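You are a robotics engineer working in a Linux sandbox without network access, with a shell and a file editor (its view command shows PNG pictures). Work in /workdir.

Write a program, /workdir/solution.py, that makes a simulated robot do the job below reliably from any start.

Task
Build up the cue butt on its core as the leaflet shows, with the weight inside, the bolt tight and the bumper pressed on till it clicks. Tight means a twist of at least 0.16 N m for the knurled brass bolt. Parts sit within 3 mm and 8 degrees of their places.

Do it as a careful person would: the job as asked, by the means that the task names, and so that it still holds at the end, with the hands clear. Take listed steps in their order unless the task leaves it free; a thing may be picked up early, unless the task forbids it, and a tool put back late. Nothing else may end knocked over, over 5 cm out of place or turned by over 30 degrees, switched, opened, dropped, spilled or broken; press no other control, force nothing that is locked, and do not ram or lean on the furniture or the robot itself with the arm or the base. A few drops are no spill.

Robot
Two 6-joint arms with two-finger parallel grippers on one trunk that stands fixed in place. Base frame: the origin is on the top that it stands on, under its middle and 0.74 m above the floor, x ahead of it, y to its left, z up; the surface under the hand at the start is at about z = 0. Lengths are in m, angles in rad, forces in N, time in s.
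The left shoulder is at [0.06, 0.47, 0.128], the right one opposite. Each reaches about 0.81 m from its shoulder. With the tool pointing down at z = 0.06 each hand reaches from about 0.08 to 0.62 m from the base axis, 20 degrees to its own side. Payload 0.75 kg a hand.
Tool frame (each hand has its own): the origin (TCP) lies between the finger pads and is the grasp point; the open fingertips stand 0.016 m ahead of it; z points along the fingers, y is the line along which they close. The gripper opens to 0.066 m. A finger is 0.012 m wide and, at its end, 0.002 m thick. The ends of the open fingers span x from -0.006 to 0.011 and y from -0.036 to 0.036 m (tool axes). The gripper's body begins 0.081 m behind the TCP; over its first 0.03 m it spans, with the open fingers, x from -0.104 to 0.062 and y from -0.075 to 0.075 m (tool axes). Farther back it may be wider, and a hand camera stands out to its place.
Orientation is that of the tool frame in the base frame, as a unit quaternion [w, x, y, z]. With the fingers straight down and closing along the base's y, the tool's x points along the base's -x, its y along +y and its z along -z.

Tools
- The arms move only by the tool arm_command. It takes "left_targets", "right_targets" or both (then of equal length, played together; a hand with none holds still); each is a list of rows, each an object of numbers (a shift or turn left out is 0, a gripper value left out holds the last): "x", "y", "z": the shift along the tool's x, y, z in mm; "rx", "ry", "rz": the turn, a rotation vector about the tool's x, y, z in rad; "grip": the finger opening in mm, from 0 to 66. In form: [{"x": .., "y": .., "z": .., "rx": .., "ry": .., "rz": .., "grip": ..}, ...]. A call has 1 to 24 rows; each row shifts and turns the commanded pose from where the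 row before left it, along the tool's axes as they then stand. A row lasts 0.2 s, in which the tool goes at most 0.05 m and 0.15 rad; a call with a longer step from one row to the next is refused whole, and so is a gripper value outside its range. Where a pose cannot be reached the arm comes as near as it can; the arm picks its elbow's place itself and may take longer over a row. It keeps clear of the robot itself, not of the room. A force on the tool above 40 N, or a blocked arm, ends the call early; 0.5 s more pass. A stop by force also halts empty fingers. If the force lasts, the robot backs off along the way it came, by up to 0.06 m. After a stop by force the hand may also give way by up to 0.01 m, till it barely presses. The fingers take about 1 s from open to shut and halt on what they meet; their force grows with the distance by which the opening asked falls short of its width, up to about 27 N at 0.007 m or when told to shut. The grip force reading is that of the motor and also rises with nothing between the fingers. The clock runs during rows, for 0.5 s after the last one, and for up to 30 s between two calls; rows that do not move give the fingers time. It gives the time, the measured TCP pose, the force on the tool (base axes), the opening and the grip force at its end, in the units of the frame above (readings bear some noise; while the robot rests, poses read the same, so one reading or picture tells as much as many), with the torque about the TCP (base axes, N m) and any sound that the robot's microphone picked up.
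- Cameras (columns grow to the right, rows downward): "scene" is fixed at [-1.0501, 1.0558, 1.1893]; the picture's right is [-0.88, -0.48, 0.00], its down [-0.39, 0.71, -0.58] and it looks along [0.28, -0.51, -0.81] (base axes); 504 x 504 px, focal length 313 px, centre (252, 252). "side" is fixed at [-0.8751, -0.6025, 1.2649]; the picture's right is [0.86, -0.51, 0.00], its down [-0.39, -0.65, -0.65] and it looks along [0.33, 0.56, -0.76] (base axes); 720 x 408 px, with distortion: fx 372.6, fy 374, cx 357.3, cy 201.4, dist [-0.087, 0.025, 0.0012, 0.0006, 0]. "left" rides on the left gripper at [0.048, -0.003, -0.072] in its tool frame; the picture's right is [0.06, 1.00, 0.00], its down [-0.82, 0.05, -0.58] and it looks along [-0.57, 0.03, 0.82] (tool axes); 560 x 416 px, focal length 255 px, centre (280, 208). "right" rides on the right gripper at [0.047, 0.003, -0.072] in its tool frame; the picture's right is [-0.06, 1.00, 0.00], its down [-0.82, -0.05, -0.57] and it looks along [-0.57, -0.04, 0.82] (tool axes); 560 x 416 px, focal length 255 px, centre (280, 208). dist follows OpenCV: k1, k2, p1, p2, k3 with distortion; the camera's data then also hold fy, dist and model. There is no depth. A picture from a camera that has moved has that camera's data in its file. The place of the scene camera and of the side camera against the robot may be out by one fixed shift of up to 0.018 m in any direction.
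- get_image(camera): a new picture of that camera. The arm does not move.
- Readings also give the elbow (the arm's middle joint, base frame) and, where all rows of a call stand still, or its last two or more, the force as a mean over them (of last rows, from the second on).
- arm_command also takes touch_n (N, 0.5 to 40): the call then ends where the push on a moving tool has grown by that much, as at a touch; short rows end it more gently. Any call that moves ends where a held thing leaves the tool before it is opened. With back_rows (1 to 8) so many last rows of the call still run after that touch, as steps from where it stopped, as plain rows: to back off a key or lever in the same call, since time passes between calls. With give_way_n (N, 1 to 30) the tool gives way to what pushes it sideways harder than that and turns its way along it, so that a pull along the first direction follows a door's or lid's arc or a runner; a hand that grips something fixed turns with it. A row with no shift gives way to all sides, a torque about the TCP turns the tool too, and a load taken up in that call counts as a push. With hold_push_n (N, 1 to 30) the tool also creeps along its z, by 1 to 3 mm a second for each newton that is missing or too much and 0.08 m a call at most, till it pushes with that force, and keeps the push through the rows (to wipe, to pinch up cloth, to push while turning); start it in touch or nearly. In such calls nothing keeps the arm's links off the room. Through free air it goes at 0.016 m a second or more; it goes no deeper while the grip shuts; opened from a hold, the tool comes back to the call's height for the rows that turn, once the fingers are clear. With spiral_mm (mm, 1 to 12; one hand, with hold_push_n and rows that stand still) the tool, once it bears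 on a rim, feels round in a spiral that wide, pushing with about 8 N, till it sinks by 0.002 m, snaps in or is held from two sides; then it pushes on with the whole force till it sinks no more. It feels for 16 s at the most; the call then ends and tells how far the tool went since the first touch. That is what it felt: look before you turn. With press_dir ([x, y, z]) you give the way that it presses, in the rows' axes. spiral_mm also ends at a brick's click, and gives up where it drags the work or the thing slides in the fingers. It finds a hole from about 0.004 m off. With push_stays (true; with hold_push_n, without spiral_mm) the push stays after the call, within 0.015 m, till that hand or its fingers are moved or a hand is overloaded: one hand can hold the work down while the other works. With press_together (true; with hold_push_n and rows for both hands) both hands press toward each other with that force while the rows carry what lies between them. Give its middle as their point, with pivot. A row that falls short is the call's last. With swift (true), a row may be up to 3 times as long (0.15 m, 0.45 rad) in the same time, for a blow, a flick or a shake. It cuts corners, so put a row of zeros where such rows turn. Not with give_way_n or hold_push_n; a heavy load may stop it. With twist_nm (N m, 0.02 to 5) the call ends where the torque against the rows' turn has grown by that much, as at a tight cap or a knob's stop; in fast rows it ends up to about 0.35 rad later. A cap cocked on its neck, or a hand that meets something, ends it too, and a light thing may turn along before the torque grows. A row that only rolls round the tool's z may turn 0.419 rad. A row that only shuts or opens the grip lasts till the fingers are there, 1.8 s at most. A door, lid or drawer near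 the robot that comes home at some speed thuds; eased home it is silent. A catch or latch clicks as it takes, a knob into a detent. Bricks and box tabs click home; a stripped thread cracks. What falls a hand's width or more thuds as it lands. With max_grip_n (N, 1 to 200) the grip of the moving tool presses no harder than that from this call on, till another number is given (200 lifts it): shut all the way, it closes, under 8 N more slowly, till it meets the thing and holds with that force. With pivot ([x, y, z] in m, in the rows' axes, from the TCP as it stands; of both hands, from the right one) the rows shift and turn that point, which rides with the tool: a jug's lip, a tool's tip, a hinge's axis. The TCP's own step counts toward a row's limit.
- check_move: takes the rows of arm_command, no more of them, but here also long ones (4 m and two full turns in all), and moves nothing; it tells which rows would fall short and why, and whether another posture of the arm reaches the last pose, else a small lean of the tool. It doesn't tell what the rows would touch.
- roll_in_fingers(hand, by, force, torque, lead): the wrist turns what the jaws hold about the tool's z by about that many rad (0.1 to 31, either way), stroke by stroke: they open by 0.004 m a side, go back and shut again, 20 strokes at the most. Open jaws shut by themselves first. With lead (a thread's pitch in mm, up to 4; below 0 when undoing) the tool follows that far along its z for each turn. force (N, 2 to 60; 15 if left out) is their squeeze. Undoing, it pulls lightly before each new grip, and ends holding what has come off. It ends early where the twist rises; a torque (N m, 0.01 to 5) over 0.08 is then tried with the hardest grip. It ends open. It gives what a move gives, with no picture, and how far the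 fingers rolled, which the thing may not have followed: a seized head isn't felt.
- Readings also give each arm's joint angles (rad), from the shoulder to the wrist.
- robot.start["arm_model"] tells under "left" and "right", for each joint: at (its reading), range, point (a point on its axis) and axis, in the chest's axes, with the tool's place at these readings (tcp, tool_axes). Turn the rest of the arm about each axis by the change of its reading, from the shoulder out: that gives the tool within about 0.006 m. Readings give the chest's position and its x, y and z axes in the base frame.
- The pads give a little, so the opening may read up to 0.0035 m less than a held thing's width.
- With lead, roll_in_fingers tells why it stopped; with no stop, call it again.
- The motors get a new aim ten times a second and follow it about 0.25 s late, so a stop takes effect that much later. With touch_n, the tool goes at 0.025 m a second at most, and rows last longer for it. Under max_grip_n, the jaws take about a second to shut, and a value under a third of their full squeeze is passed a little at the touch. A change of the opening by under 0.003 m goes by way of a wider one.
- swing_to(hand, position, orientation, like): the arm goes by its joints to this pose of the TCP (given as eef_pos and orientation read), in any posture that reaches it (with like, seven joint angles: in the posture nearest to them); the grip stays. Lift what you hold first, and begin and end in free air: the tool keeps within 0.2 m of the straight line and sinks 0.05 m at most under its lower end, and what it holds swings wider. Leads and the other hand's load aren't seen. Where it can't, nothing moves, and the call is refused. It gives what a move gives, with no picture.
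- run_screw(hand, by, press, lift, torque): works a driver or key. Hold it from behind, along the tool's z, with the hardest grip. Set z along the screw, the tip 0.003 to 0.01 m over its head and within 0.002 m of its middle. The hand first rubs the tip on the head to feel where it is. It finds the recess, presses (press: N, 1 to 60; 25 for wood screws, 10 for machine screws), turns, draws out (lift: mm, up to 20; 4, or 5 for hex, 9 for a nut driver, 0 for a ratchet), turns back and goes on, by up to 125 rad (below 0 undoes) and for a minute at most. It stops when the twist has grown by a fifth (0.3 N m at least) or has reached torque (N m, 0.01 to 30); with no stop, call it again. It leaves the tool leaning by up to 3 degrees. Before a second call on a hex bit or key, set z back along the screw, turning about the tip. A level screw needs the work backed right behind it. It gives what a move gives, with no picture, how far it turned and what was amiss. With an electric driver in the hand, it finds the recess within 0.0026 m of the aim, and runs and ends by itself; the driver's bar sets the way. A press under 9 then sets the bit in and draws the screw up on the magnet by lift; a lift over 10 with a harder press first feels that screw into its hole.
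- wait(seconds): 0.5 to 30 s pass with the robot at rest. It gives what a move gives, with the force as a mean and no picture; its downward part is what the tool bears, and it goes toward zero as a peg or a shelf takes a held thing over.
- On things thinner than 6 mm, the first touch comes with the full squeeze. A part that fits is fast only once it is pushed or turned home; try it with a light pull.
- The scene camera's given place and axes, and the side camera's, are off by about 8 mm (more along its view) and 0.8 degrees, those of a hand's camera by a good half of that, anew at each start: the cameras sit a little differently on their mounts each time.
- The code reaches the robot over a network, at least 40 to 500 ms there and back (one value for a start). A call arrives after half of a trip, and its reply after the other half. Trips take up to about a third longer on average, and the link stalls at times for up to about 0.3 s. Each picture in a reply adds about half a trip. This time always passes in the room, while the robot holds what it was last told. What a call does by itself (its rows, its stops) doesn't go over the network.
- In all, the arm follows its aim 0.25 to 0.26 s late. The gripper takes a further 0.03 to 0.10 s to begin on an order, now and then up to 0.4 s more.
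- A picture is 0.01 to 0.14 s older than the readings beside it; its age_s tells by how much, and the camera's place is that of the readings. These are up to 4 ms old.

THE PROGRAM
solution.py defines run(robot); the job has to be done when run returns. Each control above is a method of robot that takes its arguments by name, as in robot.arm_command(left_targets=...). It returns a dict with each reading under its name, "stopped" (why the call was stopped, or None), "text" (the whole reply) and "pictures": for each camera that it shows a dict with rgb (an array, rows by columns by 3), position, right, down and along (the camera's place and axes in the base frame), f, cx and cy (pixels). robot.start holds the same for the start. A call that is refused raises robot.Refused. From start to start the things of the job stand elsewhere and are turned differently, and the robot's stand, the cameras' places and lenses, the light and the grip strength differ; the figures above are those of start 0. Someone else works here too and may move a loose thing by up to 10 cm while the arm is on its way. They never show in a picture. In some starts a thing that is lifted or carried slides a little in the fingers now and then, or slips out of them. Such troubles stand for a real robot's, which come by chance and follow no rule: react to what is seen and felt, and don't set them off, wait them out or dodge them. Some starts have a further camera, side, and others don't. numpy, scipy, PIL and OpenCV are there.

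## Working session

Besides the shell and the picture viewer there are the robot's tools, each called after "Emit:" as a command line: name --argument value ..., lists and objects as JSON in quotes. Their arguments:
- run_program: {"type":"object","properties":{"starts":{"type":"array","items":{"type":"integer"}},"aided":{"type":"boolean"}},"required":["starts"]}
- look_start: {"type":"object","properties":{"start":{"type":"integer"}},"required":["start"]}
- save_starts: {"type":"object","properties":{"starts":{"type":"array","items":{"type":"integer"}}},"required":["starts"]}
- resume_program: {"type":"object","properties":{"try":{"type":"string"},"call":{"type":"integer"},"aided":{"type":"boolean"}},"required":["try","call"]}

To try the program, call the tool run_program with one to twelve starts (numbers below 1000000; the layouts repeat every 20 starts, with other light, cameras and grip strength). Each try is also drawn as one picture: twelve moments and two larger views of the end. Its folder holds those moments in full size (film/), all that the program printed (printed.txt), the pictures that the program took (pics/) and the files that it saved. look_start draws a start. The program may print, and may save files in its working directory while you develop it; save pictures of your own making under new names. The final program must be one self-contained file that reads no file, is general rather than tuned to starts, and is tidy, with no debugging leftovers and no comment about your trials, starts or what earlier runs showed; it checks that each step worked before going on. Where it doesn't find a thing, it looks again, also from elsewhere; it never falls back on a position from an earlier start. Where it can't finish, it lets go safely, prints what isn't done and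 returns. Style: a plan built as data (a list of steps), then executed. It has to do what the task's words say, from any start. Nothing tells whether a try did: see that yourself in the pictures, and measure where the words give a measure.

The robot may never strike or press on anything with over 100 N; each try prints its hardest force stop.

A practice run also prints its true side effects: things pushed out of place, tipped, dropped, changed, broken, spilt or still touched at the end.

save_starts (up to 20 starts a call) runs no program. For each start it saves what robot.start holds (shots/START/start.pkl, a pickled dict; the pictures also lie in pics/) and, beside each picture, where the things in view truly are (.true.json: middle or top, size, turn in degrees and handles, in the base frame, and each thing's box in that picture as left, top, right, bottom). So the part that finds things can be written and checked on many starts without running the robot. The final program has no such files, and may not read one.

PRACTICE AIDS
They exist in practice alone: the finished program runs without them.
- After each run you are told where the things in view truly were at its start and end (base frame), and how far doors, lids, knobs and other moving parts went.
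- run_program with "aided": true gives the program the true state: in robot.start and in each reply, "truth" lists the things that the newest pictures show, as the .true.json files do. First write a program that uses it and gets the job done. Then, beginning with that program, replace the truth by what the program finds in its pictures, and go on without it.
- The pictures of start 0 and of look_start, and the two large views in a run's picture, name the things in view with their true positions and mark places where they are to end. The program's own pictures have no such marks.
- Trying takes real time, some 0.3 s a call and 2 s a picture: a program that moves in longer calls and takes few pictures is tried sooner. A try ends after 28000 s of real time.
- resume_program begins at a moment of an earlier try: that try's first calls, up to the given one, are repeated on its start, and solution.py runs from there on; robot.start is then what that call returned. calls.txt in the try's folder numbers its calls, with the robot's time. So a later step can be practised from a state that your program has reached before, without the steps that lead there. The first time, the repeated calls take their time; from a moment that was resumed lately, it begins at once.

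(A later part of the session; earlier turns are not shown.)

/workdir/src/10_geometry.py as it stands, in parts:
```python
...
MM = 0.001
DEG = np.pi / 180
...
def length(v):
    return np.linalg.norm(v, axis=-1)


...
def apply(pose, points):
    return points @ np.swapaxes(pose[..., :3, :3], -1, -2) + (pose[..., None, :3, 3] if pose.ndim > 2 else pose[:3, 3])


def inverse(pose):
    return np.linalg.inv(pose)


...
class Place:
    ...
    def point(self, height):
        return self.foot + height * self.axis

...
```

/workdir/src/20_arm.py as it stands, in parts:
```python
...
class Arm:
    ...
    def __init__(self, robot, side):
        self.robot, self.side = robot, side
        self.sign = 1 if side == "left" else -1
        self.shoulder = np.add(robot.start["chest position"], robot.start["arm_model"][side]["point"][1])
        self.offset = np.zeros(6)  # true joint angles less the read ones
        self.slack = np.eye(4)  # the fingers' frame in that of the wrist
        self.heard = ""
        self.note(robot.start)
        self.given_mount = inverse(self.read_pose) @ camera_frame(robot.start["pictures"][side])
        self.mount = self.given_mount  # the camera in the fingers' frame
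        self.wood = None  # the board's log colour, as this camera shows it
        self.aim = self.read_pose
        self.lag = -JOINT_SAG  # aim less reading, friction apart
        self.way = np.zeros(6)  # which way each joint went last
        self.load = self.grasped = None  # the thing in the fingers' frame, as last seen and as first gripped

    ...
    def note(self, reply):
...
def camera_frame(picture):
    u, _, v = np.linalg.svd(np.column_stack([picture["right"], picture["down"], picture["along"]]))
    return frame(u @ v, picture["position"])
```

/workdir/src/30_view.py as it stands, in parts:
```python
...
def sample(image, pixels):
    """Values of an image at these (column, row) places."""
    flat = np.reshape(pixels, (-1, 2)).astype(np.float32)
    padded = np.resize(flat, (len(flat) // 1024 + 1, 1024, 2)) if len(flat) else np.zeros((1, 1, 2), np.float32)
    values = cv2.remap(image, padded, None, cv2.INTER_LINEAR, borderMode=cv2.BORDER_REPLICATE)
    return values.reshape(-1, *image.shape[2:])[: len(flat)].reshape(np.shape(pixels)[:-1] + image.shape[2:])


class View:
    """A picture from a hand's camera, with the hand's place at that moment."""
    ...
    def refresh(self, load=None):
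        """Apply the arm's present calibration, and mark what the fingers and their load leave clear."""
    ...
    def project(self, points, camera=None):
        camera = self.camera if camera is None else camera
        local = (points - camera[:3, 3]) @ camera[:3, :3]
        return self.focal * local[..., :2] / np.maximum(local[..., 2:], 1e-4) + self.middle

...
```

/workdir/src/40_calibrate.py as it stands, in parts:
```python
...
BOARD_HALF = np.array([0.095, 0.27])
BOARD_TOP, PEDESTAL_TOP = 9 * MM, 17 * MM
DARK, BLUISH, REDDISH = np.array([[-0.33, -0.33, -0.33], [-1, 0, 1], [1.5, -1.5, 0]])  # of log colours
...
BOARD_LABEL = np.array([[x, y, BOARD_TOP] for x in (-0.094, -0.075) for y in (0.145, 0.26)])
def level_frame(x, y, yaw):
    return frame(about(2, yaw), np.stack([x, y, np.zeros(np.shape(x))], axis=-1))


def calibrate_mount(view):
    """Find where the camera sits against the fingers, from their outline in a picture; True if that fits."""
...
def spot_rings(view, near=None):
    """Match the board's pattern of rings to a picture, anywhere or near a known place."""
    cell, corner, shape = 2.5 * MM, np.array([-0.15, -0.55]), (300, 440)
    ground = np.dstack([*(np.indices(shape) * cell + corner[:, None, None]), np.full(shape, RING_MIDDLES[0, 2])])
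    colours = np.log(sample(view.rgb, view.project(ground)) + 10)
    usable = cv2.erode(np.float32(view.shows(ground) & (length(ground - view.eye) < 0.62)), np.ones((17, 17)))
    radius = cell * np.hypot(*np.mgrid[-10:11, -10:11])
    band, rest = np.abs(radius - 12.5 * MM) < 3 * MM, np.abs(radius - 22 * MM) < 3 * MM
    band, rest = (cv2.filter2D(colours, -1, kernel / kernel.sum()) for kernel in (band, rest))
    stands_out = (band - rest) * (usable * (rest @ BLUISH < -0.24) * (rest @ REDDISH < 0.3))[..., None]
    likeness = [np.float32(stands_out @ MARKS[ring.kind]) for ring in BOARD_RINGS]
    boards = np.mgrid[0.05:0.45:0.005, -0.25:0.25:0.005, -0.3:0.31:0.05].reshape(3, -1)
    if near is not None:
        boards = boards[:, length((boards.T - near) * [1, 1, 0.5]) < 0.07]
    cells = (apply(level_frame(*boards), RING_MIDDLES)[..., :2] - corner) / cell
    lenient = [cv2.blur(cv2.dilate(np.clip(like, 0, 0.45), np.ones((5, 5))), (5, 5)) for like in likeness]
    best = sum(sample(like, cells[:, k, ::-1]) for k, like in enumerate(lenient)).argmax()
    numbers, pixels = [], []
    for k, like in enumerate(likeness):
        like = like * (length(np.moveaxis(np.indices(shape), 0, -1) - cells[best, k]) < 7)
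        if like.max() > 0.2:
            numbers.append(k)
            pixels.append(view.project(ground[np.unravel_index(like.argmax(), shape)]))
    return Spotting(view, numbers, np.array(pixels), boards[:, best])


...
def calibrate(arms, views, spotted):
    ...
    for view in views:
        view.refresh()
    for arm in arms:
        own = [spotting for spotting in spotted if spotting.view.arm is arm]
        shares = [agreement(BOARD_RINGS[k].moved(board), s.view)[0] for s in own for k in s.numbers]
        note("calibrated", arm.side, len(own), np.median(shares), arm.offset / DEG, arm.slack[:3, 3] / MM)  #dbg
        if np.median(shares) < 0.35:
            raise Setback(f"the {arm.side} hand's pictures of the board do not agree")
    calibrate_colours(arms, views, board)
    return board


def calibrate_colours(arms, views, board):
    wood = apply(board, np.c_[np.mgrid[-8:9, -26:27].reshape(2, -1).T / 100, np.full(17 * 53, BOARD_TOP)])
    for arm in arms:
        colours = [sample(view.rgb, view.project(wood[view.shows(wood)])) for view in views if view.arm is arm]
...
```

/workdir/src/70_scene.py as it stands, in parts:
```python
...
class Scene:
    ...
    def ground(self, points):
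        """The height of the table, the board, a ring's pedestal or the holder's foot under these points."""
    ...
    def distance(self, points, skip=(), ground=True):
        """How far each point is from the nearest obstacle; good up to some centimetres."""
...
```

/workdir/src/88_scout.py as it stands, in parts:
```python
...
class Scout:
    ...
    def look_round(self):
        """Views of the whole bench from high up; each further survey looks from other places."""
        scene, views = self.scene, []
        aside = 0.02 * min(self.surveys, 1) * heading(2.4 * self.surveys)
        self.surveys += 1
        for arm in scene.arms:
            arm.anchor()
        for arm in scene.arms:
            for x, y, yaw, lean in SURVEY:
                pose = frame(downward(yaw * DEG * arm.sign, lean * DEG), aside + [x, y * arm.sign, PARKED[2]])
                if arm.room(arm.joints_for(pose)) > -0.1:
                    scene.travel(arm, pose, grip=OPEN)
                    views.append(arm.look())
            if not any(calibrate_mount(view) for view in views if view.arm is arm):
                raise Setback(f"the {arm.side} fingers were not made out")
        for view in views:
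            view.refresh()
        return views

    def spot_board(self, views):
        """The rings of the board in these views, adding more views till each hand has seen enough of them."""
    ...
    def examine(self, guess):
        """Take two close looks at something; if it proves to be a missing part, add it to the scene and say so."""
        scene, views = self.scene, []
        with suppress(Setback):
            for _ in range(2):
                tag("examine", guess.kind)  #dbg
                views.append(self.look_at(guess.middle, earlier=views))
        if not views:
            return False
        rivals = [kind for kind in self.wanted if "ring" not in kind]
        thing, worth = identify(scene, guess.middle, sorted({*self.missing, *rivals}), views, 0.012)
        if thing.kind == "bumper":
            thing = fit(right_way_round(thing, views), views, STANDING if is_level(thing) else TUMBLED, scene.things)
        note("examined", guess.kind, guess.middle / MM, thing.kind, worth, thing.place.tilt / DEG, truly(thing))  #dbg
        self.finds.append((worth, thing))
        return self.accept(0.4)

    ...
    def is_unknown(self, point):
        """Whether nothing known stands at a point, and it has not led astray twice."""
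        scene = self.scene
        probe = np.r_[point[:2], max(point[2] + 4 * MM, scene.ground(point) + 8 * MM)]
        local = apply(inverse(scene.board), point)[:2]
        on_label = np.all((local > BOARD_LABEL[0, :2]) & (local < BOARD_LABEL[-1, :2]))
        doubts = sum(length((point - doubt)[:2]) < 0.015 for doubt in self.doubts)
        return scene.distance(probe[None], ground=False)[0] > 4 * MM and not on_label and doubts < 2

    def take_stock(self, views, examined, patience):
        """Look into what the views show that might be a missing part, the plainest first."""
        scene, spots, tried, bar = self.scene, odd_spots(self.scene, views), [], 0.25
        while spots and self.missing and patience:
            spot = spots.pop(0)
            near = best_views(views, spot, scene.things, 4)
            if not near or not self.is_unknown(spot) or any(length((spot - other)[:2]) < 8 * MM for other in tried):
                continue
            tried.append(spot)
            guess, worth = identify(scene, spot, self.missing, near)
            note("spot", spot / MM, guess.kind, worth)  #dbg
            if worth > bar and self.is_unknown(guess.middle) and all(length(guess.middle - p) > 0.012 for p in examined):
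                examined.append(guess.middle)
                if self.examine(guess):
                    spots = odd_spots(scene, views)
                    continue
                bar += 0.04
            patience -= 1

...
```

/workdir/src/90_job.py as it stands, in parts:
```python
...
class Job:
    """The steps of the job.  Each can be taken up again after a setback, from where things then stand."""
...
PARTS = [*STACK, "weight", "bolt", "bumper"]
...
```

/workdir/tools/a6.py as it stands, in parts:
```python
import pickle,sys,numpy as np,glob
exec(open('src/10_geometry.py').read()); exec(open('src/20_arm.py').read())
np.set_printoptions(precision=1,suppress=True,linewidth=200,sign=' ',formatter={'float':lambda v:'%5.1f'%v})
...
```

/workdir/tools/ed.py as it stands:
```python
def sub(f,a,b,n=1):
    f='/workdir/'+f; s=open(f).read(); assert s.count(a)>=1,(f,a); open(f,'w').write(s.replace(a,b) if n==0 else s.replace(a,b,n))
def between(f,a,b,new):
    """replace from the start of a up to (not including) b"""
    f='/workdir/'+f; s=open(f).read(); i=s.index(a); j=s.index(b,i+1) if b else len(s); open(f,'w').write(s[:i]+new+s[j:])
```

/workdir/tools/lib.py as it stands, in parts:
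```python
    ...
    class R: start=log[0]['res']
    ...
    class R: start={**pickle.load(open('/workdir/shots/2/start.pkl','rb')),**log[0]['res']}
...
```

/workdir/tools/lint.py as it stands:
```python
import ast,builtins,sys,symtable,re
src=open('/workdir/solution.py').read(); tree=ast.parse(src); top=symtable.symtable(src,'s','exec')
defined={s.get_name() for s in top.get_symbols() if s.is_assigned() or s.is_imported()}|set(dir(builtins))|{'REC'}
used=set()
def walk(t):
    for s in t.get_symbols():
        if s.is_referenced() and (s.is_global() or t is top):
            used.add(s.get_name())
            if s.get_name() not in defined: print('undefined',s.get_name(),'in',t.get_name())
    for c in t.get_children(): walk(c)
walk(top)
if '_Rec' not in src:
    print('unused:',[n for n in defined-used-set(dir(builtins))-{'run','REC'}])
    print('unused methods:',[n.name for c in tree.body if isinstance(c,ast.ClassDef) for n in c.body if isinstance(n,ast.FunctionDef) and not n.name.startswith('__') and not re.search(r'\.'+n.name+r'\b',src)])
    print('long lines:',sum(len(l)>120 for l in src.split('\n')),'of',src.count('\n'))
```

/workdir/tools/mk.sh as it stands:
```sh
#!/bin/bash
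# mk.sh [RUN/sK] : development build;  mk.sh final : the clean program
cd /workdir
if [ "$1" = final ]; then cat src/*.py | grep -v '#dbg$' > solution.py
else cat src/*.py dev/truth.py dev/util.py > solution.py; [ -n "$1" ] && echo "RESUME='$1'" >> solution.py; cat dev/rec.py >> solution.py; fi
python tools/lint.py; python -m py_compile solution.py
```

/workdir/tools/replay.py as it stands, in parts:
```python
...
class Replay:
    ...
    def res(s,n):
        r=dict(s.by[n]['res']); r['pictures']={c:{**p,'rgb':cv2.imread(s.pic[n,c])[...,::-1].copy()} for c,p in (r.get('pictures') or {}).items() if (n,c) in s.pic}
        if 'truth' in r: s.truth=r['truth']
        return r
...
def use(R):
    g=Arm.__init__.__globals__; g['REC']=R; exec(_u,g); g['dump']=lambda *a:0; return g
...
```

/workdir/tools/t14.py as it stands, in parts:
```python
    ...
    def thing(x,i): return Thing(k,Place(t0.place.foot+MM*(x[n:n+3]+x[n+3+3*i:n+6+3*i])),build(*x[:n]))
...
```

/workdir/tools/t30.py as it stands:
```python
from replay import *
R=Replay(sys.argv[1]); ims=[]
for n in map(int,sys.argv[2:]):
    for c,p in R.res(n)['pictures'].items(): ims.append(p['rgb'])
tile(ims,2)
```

```bash
cd /workdir; python tools/t30.py 023_start33 57 60 53 66 2>&1 | tail -3; cat tools/replay.py; grep -vE "LOOK" runs/023_start25/notes.txt | cut -c1-140 | sed -n 6,90p
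```

```text
"""open-loop replay of a logged run: Replay(run) behaves like robot while the kinds of the calls match"""
from lib import *
class Diverged(Exception): pass
class Replay:
    class Refused(Exception): pass
    def __init__(s,d,n=0):
        s.d=f'/workdir/runs/{d}'; s.log=pickle.load(open(s.d+'/log.pkl','rb')); s.by={e.get('n',0):e for e in s.log}
        s.files={c:sorted(glob.glob(f'{s.d}/pics/*_{c}.png'),key=lambda f:int(os.path.basename(f).split('_')[0])) for c in('left','right')}
        cnt={'left':0,'right':0}; s.pic={}
        for e in s.log:
            for c in (e['res'].get('pictures') or {}):
                if c in cnt and cnt[c]<len(s.files[c]): s.pic[e.get('n',0),c]=s.files[c][cnt[c]]; cnt[c]+=1
        s.start=s.res(0); s.n=n; s.t=0
    def res(s,n):
        r=dict(s.by[n]['res']); r['pictures']={c:{**p,'rgb':cv2.imread(s.pic[n,c])[...,::-1].copy()} for c,p in (r.get('pictures') or {}).items() if (n,c) in s.pic}
        if 'truth' in r: s.truth=r['truth']
        return r
    def __getattr__(s,name):
        if name.startswith('_') or name in('truth','tag'): raise AttributeError(name)
        def call(**k):
            s.n+=1; e=s.by.get(s.n)
            if not e or e['kind']!=name: raise Diverged(f'{s.n} {name} vs {e and e["kind"]}')
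            return s.res(s.n)
        return call
_u=open('/workdir/dev/util.py').read().replace("open('notes.txt','w')","sys.stdout")
def use(R):
    g=Arm.__init__.__globals__; g['REC']=R; exec(_u,g); g['dump']=lambda *a:0; return g
def job_at(d,k):
    R=Replay(d); g=use(R); job=Job(R,PARTS); S=pickle.load(open(f'/workdir/runs/{d}/s{k}.pkl','rb')); g['fill_state'](job,S); R.n=S['n']; return R,job
50 survey [229.2 -3.6] 22 9 err[4 -0 1]T0
50 spot [303.0 -375.0 7.0] bumper 0.62
54 cup 0.93 0.42
54 cup 0.92 0.23
54 examined bumper [303.9 -378.6 10.2] bumper 0.72 0.17 err[-0 -0 -1]T0
54 accepted bumper 0.72 err[-0 -0 -1]T0
54 spot [180.0 -342.0 7.0] cap 0.77
59 examined cap [185.6 -347.9 12.3] cap 0.78 0.15 err[1 0 1]T0
59 accepted cap 0.78 err[1 0 1]T0
59 spot [138.0 255.0 40.0] sleeve 0.75
59 spot [264.0 -309.0 40.0] weight 0.49
63 examined weight [264.1 -309.9 19.5] weight 0.57 0.45 err[1 -1 0]T0
63 accepted weight 0.57 err[1 -1 0]T0
63 spot [102.0 -138.0 7.0] bolt 0.58
68 examined bolt [102.8 -135.4 14.5] bolt 0.55 0.07 err[3 0 1]T0
68 accepted bolt 0.55 err[3 0 1]T0
68 spot [159.0 243.0 29.0] sleeve 0.77
68 spot [102.0 -153.0 7.0] sleeve 0.13
68 spot [225.0 -36.0 29.0] sleeve 0.03
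68 spot [159.0 267.0 29.0] sleeve 0.77
68 spot [267.0 -321.0 7.0] sleeve 0.16
68 spot [300.0 -153.0 7.0] sleeve 0.13
68 spot [48.0 -39.0 7.0] sleeve -0.07
68 spot [138.0 231.0 40.0] sleeve 0.75
68 spot [198.0 -366.0 7.0] sleeve 0.13
68 spot [210.0 -57.0 40.0] sleeve -0.02
68 spot [585.0 -3.0 40.0] sleeve -0.04
68 spot [186.0 -198.0 7.0] sleeve 0.09
68 spot [180.0 -258.0 7.0] sleeve 0.15
78 spot [138.0 282.0 29.0] sleeve 0.68
78 spot [126.0 261.0 40.0] sleeve 0.65
78 spot [126.0 303.0 18.0] sleeve 0.66
78 spot [306.0 -156.0 7.0] sleeve 0.05
78 spot [114.0 -144.0 7.0] sleeve 0.21
78 spot [114.0 324.0 7.0] sleeve 0.35
84 examined sleeve [124.7 309.0 22.1] weight 0.03 0.09 
84 spot [195.0 159.0 18.0] sleeve 0.19
84 spot [261.0 159.0 18.0] sleeve 0.14
92 spot [132.0 264.0 40.0] sleeve 0.66
92 spot [135.0 288.0 29.0] sleeve 0.67
92 spot [-144.0 84.0 7.0] sleeve 0.01
92 spot [123.0 309.0 18.0] sleeve 0.48
97 examined sleeve [135.9 280.1 26.4] sleeve 0.20 42.56 err[0 20 -5]T0
97 spot [306.0 -156.0 7.0] sleeve 0.08
97 spot [114.0 -144.0 7.0] sleeve 0.16
97 spot [198.0 159.0 40.0] sleeve 0.06
97 spot [-102.0 96.0 40.0] sleeve 0.47
102 examined sleeve [-93.0 97.1 16.6] sleeve 0.14 56.40 err[-238 -159 -9]T0
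114 spot [-114.0 -72.0 40.0] sleeve 0.24
114 spot [-129.0 -51.0 29.0] sleeve 0.55
119 examined sleeve [-156.6 -75.0 28.7] bolt 0.22 74.07 err[-242 48 3]T0
119 spot [-150.0 -63.0 7.0] sleeve 0.58
124 examined sleeve [-156.9 -60.7 28.4] weight 0.28 91.77 err[-416 252 -20]T0
124 spot [150.0 291.0 7.0] sleeve 0.62
131 examined sleeve [144.4 262.7 27.9] sleeve 0.75 0.28 err[6 -0 1]T0
131 spot [153.0 264.0 40.0] sleeve 0.63
131 spot [297.0 -156.0 7.0] sleeve 0.13
131 spot [225.0 -33.0 29.0] sleeve -0.04
131 spot [102.0 -153.0 7.0] sleeve 0.02
142 spot [-114.0 -72.0 40.0] sleeve 0.24
142 spot [-129.0 -51.0 29.0] sleeve 0.55
142 spot [-150.0 -63.0 7.0] sleeve 0.58
142 spot [135.0 264.0 40.0] sleeve 0.63
142 spot [297.0 -153.0 7.0] sleeve 0.11
142 spot [138.0 288.0 40.0] sleeve 0.64
142 spot [114.0 -138.0 7.0] sleeve 0.23
142 spot [45.0 -39.0 7.0] sleeve -0.01
149 spot [144.0 273.0 40.0] sleeve 0.68
149 spot [132.0 252.0 40.0] sleeve 0.61
149 spot [177.0 276.0 7.0] sleeve 0.34
155 examined sleeve [162.4 291.1 25.6] bolt 0.23 76.90 err[57 417 2]T0
155 spot [159.0 252.0 40.0] sleeve 0.69
155 spot [162.0 300.0 7.0] sleeve 0.32
155 spot [-111.0 -15.0 40.0] sleeve 0.46
161 examined sleeve [-113.6 -6.5 15.1] weight 0.16 74.84 
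161 spot [-138.0 -6.0 18.0] sleeve 0.45
161 spot [120.0 300.0 18.0] sleeve 0.66
173 spot [144.0 273.0 40.0] sleeve 0.68
173 spot [132.0 252.0 40.0] sleeve 0.61
173 spot [177.0 276.0 7.0] sleeve 0.34
173 spot [159.0 252.0 40.0] sleeve 0.69
173 spot [162.0 300.0 7.0] sleeve 0.32
173 spot [-111.0 -15.0 40.0] sleeve 0.46
173 spot [-138.0 -6.0 18.0] sleeve 0.45
173 spot [120.0 300.0 18.0] sleeve 0.66
```

View /workdir/v/a.png

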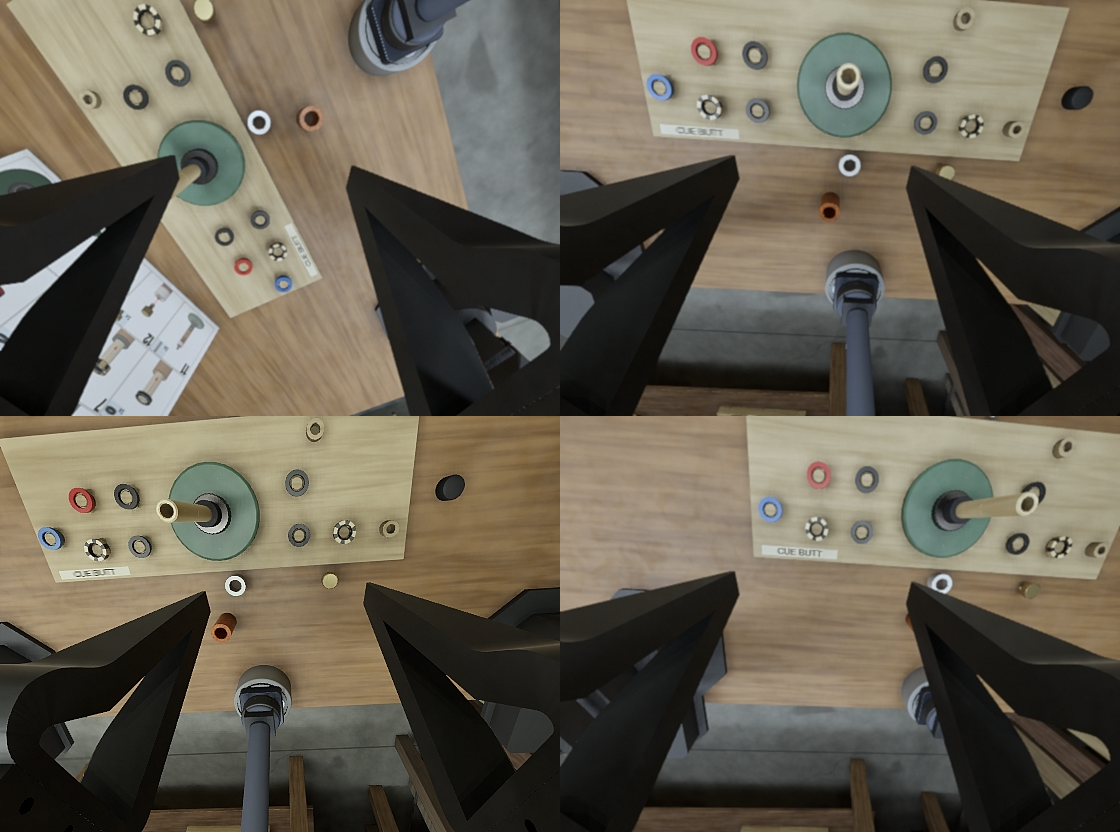

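```bash
cd /workdir; cat > tools/t60.py <<'EOF'
# colour of the board and of the table per camera, over all logged runs
from replay import *
import sys
for d in sorted(glob.glob('/workdir/runs/02[03]_start*')):
    d=os.path.basename(d); R=Replay(d); out=[]
    T=None
    for side in('left','right'):
        B=[];M=[]
        for e in R.log[1:52]:
            if e['kind']=='get_image' and e['args']['camera']==side:
                p=R.res(e['n'])['pictures'][side]; bd=[o for o in e['res'].get('truth',[]) if o['name']=='cue butt board']
                L=np.log(p['rgb'].astype(np.float32)+10)
                cam=camera_frame(p); 
                M.append(np.median(L[20:200].reshape(-1,3)@BLUISH))
                if bd:
                    c=np.array(bd[0]['centre']); pts=c*[1,1,0]+np.c_[np.mgrid[-7:8:2,-24:25:2].reshape(2,-1).T/100,np.full(8*25,.009)]
                    l=(pts-cam[:3,3])@cam[:3,:3]; px=p['f']*l[:,:2]/l[:,2:]+[p['cx'],p['cy']]
                    ok=(px[:,0]>0)&(px[:,0]<559)&(px[:,1]>0)&(px[:,1]<150)
                    if ok.sum()>30: v=sample(L,px[ok]); B.append([np.median(v@BLUISH),np.median(v@REDDISH)])
        B=np.array(B); out.append('%s bl %.2f..%.2f red %.2f..%.2f all %.2f'%(side,B[:,0].min(),B[:,0].max(),B[:,1].min(),B[:,1].max(),np.median(M)) if len(B) else side)
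    print(d,*out)
EOF
cd tools; python t60.py
```

```text
020_start1 left bl -0.32..-0.30 red 0.11..0.12 all -0.32 right bl -0.28..-0.25 red 0.10..0.12 all -0.30
020_start13 left bl -0.46..-0.42 red 0.24..0.26 all -0.48 right bl -0.37..-0.34 red 0.16..0.17 all -0.47
020_start14 left bl -0.36..-0.31 red 0.13..0.16 all -0.41 right bl -0.33..-0.31 red 0.12..0.13 all -0.41
020_start15 left bl -0.43..-0.37 red 0.20..0.24 all -0.47 right bl -0.41..-0.39 red 0.19..0.20 all -0.52
020_start16 left bl -0.38..-0.35 red 0.17..0.19 all -0.43 right bl -0.31..-0.28 red 0.14..0.16 all -0.31
020_start17 left bl -0.37..-0.35 red 0.15..0.16 all -0.40 right bl -0.33..-0.29 red 0.11..0.12 all -0.36
020_start18 left bl -0.39..-0.34 red 0.13..0.17 all -0.45 right bl -0.36..-0.33 red 0.13..0.14 all -0.43
020_start19 left bl -0.37..-0.34 red 0.17..0.18 all -0.42 right bl -0.34..-0.31 red 0.14..0.15 all -0.38
020_start3 left bl -0.36..-0.34 red 0.17..0.18 all -0.33 right bl -0.43..-0.42 red 0.16..0.17 all -0.51
020_start4 left bl -0.40..-0.37 red 0.19..0.22 all -0.37 right bl -0.39..-0.36 red 0.20..0.21 all -0.46
020_start7 left bl -0.35..-0.32 red 0.13..0.14 all -0.28 right bl -0.23..-0.23 red 0.06..0.07 all -0.33
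020_start8 left bl -0.41..-0.35 red 0.20..0.23 all -0.45 right bl -0.31..-0.28 red 0.09..0.10 all -0.39
023_start20 left bl -0.35..-0.33 red 0.13..0.15 all -0.43 right bl -0.38..-0.36 red 0.16..0.17 all -0.44
023_start25 left bl -0.31..-0.26 red 0.11..0.13 all -0.31 right bl -0.35..-0.33 red 0.19..0.20 all -0.39
023_start26 left bl -0.37..-0.34 red 0.15..0.16 all -0.36 right bl -0.33..-0.32 red 0.15..0.16 all -0.43
023_start29 left bl -0.33..-0.27 red 0.14..0.16 all -0.34 right bl -0.25..-0.24 red 0.09..0.09 all -0.27
023_start30 left bl -0.38..-0.35 red 0.20..0.21 all -0.43 right bl -0.30..-0.28 red 0.13..0.14 all -0.37
023_start31 left bl -0.39..-0.35 red 0.16..0.18 all -0.39 right bl -0.38..-0.35 red 0.17..0.19 all -0.44
023_start32 left bl -0.31..-0.29 red 0.12..0.14 all -0.34 right bl -0.33..-0.29 red 0.12..0.14 all -0.41
023_start33 left bl -0.19..-0.15 red 0.03..0.06 all -0.20 right bl -0.28..-0.25 red 0.07..0.08 all -0.37
023_start34 left bl -0.25..-0.22 red 0.08..0.10 all -0.31 right bl -0.28..-0.25 red 0.11..0.12 all -0.37
023_start35 left bl -0.34..-0.30 red 0.12..0.15 all -0.41 right bl -0.38..-0.35 red 0.18..0.19 all -0.49
023_start36 left bl -0.36..-0.31 red 0.17..0.20 all -0.41 right bl -0.36..-0.33 red 0.18..0.20 all -0.41
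023_start42 left bl -0.40..-0.37 red 0.20..0.22 all -0.46 right bl -0.37..-0.35 red 0.17..0.18 all -0.46
```

```bash
cd /workdir; cat > /tmp/e2.py <<'EOF'
import sys; sys.path.insert(0,'tools')
from ed import sub, between
K='src/40_calibrate.py'; S='src/88_scout.py'
sub(K,'''    colours = np.log(sample(view.rgb, view.project(ground)) + 10)
''','''    colours = np.log(sample(view.rgb, view.project(ground)) + 10) - view.arm.wood
''')
sub(K,'''(rest @ BLUISH < -0.24) * (rest @ REDDISH < 0.3))''','''(rest @ BLUISH < 0.19) * (rest @ REDDISH < 0.05))''')
sub(K,'''    calibrate_colours(arms, views, board)
    return board


def calibrate_colours(arms, views, board):
    wood = apply(board, np.c_[np.mgrid[-8:9, -26:27].reshape(2, -1).T / 100, np.full(17 * 53, BOARD_TOP)])
''','''    calibrate_colours(arms, views, board, BOARD_HALF - 0.01)
    return board


def calibrate_colours(arms, views, middle, half):
    """Note the colour of the wood in a rectangle, as each camera shows it."""
    wood = apply(middle, np.mgrid[-1:1:17j, -1:1:53j, 1:2].reshape(3, -1).T * [*half, BOARD_TOP])
''')
sub(S,'''            view.refresh()
        return views
''','''            view.refresh()
        calibrate_colours(scene.arms, views, level_frame(0.18, 0, 0), (0.2, 0.42))
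        return views
''')
sub(S,'''        self.finds.append((worth, thing))
''','''        local = apply(inverse(scene.board), thing.middle)[:2]
        on_label = np.all((local > BOARD_LABEL[0, :2]) & (local < BOARD_LABEL[-1, :2]))  # whose print misleads
        self.finds.append((worth - 0.15 * on_label, thing))
''')
between(S,'''        scene = self.scene
        probe =''','''    def take_stock''','''        probe = np.r_[point[:2], max(point[2] + 4 * MM, self.scene.ground(point) + 8 * MM)]
        doubts = sum(length((point - doubt)[:2]) < 0.015 for doubt in self.doubts)
        return self.scene.distance(probe[None], ground=False)[0] > 4 * MM and doubts < 2

''')
sub('src/20_arm.py',"# the board's log colour, as this camera shows it","# the log colour of the bench's wood, later of the board's, as this camera shows it")
EOF
python /tmp/e2.py; tools/mk.sh; grep -n "def is_unknown" -A8 src/88_scout.py; cat tools/lib.py | head -30
cat > tools/t61.py <<'EOF'
# ring spotting on the first views of logged runs
from replay import *
import sys
for d in sys.argv[1:]:
    d=os.path.basename(d); R=Replay(d); g=use(R); g['note']=lambda *a:0; job=Job(R,PARTS); arms={a.side:a for a in job.scene.arms}; V=[]
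    for e in R.log[1:51]:
        if 'left_width' in e['res']:
            for a in arms.values(): a.note(e['res'])
        if e['kind']=='get_image':
            c=e['args']['camera']; V.append(View(arms[c],R.res(e['n'])['pictures'][c])); V[-1].truth=e['res'].get('truth',[])
    for a in arms.values(): calibrate_mount([v for v in V if v.arm is a][0])
    for v in V: v.refresh()
    calibrate_colours(job.scene.arms,V,level_frame(.18,0,0),(.2,.42)); ref={s:a.wood for s,a in arms.items()}
    b=[o for v in V for o in v.truth if o['name']=='cue butt board'][0]; B=level_frame(*b['centre'][:2],(b['yaw']+90)*DEG)
    rough=max(map(spot_rings,V),key=lambda s:len(s.numbers)).board
    cnt={s:[len(spot_rings(v,rough).numbers) for v in V if v.arm.side==s] for s in arms}
    calibrate_colours(job.scene.arms,V,B,BOARD_HALF-.01)
    print(d,np.round((rough[:2]-B[:2,3])/MM),*['%s %.2f %.2f %s'%(s[0],(arms[s].wood-ref[s])@BLUISH,(arms[s].wood-ref[s])@REDDISH,''.join(map(str,cnt[s]))) for s in arms],flush=True)
EOF
cd tools; (python t61.py ../runs/020_* > /tmp/a.txt 2>&1 &  python t61.py ../runs/023_* > /tmp/b.txt 2>&1; wait); cat /tmp/a.txt /tmp/b.txt
```

```text
191:    def is_unknown(self, point):
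192-        """Whether nothing known stands at a point, and it has not led astray twice."""
193-        probe = np.r_[point[:2], max(point[2] + 4 * MM, self.scene.ground(point) + 8 * MM)]
194-        doubts = sum(length((point - doubt)[:2]) < 0.015 for doubt in self.doubts)
195-        return self.scene.distance(probe[None], ground=False)[0] > 4 * MM and doubts < 2
196-
197-    def take_stock(self, views, examined, patience):
198-        """Look into what the views show that might be a missing part, the plainest first."""
199-        scene, spots, tried, bar = self.scene, odd_spots(self.scene, views), [], 0.25
import pickle,sys,glob,time,os
import numpy as np
if os.path.exists('/workdir/v/a.png'): os.remove('/workdir/v/a.png')
for f in sorted(glob.glob('/workdir/src/*.py')): exec(compile(open(f).read(),f,'exec'))
note=tag=lambda *a:0; truly=rel_truth=lambda *a:''
np.set_printoptions(precision=2,suppress=True,linewidth=200)
def load(d):
    log=pickle.load(open(d+'/log.pkl','rb'))
    files={c:iter(sorted(glob.glob(f'{d}/pics/*_{c}.png'),key=lambda f:int(os.path.basename(f).split('_')[0]))) for c in('left','right')}
    def rgb(n,c): return cv2.imread(next(files[c]))[...,::-1].copy()
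    class R: start=log[0]['res']
    arms={s:Arm(R,s) for s in('left','right')}; views=[]; truth={}
    for e in log:
        r=e['res']
        if 'left_width' in r:
            for a in arms.values(): a.note(r)
        for o in r.get('truth',[]):
            if not any(length(np.subtract(o['centre'],p['centre']))<.004 for p in truth.setdefault(o['name'],[])): truth[o['name']].append(o)
        for c,p in (r.get('pictures') or {}).items():
            if c in arms:
                v=View(arms[c],{**p,'rgb':rgb(e.get('n',0),c)}); v.tag=e.get('tag'); v.n=e.get('n',0); v.truth=r.get('truth'); views.append(v)
    return log,list(arms.values()),views,truth
def tile(ims,n,f='v/a.png'):
    h=max(i.shape[0] for i in ims); w=max(i.shape[1] for i in ims)
    ims=[np.pad(i,((0,h-i.shape[0]),(0,w-i.shape[1]),(0,0))) for i in ims]
    ims=ims+[0*ims[0]]*(-len(ims)%n); cv2.imwrite('/workdir/'+f,np.clip(np.vstack([np.hstack(ims[i:i+n]) for i in range(0,len(ims),n)])[...,::-1],0,255).astype(np.uint8))
def dots(im,px,c=(0,255,0),k=1,o=0):
    for p in np.reshape(px,(-1,2)):
        p=np.round((p-o+.5)*k-.5).astype(int)
        if 0<=p[0]<im.shape[1] and 0<=p[1]<im.shape[0]: im[p[1],p[0]]=c
020_start1 [ 27. -10.] l 0.12 -0.14 00267722611 r 0.13 -0.12 01484562423
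020_start13 [7. 5.] l 0.14 -0.14 24843485634 r 0.11 -0.13 13432853353
020_start14 [-13. -10.] l 0.16 -0.15 03732374534 r 0.11 -0.13 11553833363
020_start15 [-13. -10.] l 0.18 -0.17 12212152322 r 0.12 -0.13 01533853353
020_start16 [  2. -10.] l 0.15 -0.16 00464733433 r 0.14 -0.14 00763571333
020_start17 [-3. -5.] l 0.15 -0.15 00475532434 r 0.12 -0.12 00574742352
020_start18 [17.  5.] l 0.17 -0.16 24633474633 r 0.11 -0.12 24432853453
020_start19 [-8. 10.] l 0.13 -0.14 00686641534 r 0.14 -0.13 00555761442
020_start3 [ 22. -10.] l 0.19 -0.18 00273140300 r 0.16 -0.15 00132821341
020_start4 [-28.   5.] l 0.13 -0.15 00377543523 r 0.14 -0.13 00665731442
020_start7 [-23.   5.] l 0.09 -0.12 00285151604 r 0.13 -0.12 00132711320
020_start8 [-38.  -4.] l 0.16 -0.16 24642374333 r 0.08 -0.09 02553833353
023_start20 [-8. -5.] l 0.16 -0.16 02555674534 r 0.12 -0.13 11733753353
023_start25 [-5. 18.] l 0.10 -0.12 01687561634 r 0.09 -0.09 00654762353
023_start26 [-18. -22.] l 0.13 -0.13 00386372704 r 0.15 -0.13 00132811421
023_start29 [-8. 10.] l 0.11 -0.11 00383361704 r 0.12 -0.11 00133621320
023_start30 [-18.  -4.] l 0.15 -0.15 24863574635 r 0.11 -0.13 11633853463
023_start31 [-3.  5.] l 0.15 -0.15 01777443423 r 0.13 -0.13 00464812342
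023_start32 [-3. 10.] l 0.14 -0.13 00774574534 r 0.11 -0.11 01453843343
023_start33 [12. 10.] l 0.15 -0.14 24743475634 r 0.10 -0.11 23523853453
023_start34 [-13. -10.] l 0.14 -0.13 03752375433 r 0.09 -0.10 01543853453
023_start35 [-13. -10.] l 0.16 -0.16 24641375334 r 0.12 -0.13 01533853353
023_start36 [  2. -15.] l 0.14 -0.14 00463622533 r 0.14 -0.14 00775571433
023_start42 [27. -0.] l 0.15 -0.15 23754574633 r 0.08 -0.09 13432853442
```

```bash
cd /workdir; sed -i 's/(rest @ BLUISH < 0.19) \* (rest @ REDDISH < 0.05))/(rest @ BLUISH < 0.28) * (rest @ REDDISH < 0))/' src/40_calibrate.py; tools/mk.sh; cd tools; (python t61.py ../runs/020_* > /tmp/a.txt 2>&1 &  python t61.py ../runs/023_* > /tmp/b.txt 2>&1; wait); cat /tmp/a.txt /tmp/b.txt
```

```text
020_start1 [ 27. -10.] l 0.12 -0.14 00267712611 r 0.13 -0.12 01484551423
020_start13 [ 7. -0.] l 0.14 -0.14 24853485634 r 0.11 -0.13 13432853343
020_start14 [-13.  -0.] l 0.16 -0.15 03753385534 r 0.11 -0.13 11553833363
020_start15 [-3. 20.] l 0.18 -0.17 24753385334 r 0.12 -0.13 02533853353
020_start16 [  2. -10.] l 0.15 -0.16 00464733533 r 0.14 -0.14 00763571333
020_start17 [-3. -5.] l 0.15 -0.15 00565542534 r 0.12 -0.12 00574742352
020_start18 [17.  5.] l 0.17 -0.16 24753575634 r 0.11 -0.12 24432853453
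020_start19 [-8. 10.] l 0.13 -0.14 00686641534 r 0.14 -0.13 00555762442
020_start3 [ 22. -15.] l 0.19 -0.18 00373370604 r 0.16 -0.15 00132821341
020_start4 [-33.   5.] l 0.13 -0.15 00377543523 r 0.14 -0.13 00665731442
020_start7 [-23.   5.] l 0.09 -0.12 00285151604 r 0.13 -0.12 00133611320
020_start8 [-8.  6.] l 0.16 -0.16 24753485333 r 0.08 -0.09 02543833353
023_start20 [-8. -5.] l 0.16 -0.16 02565675534 r 0.12 -0.13 11733753353
023_start25 [-5. 18.] l 0.10 -0.12 01687561634 r 0.09 -0.09 00654762353
023_start26 [-18. -22.] l 0.13 -0.13 00386372704 r 0.15 -0.13 00132821421
023_start29 [-8. 10.] l 0.11 -0.11 00383361704 r 0.12 -0.11 00133621320
023_start30 [-18.  -4.] l 0.15 -0.15 24863575635 r 0.11 -0.13 11633853463
023_start31 [-3.  5.] l 0.15 -0.15 01777441624 r 0.13 -0.13 00464822342
023_start32 [-3. 10.] l 0.14 -0.13 00775574534 r 0.11 -0.11 01453843343
023_start33 [12. 10.] l 0.15 -0.14 24753475634 r 0.10 -0.11 23423853443
023_start34 [-13. -10.] l 0.14 -0.13 03752375433 r 0.09 -0.10 01543853453
023_start35 [-13. -10.] l 0.16 -0.16 24751375334 r 0.12 -0.13 01533853353
023_start36 [  2. -15.] l 0.14 -0.14 00463632533 r 0.14 -0.14 00775572433
023_start42 [-13. -15.] l 0.15 -0.15 24854575633 r 0.08 -0.09 13432853443
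```

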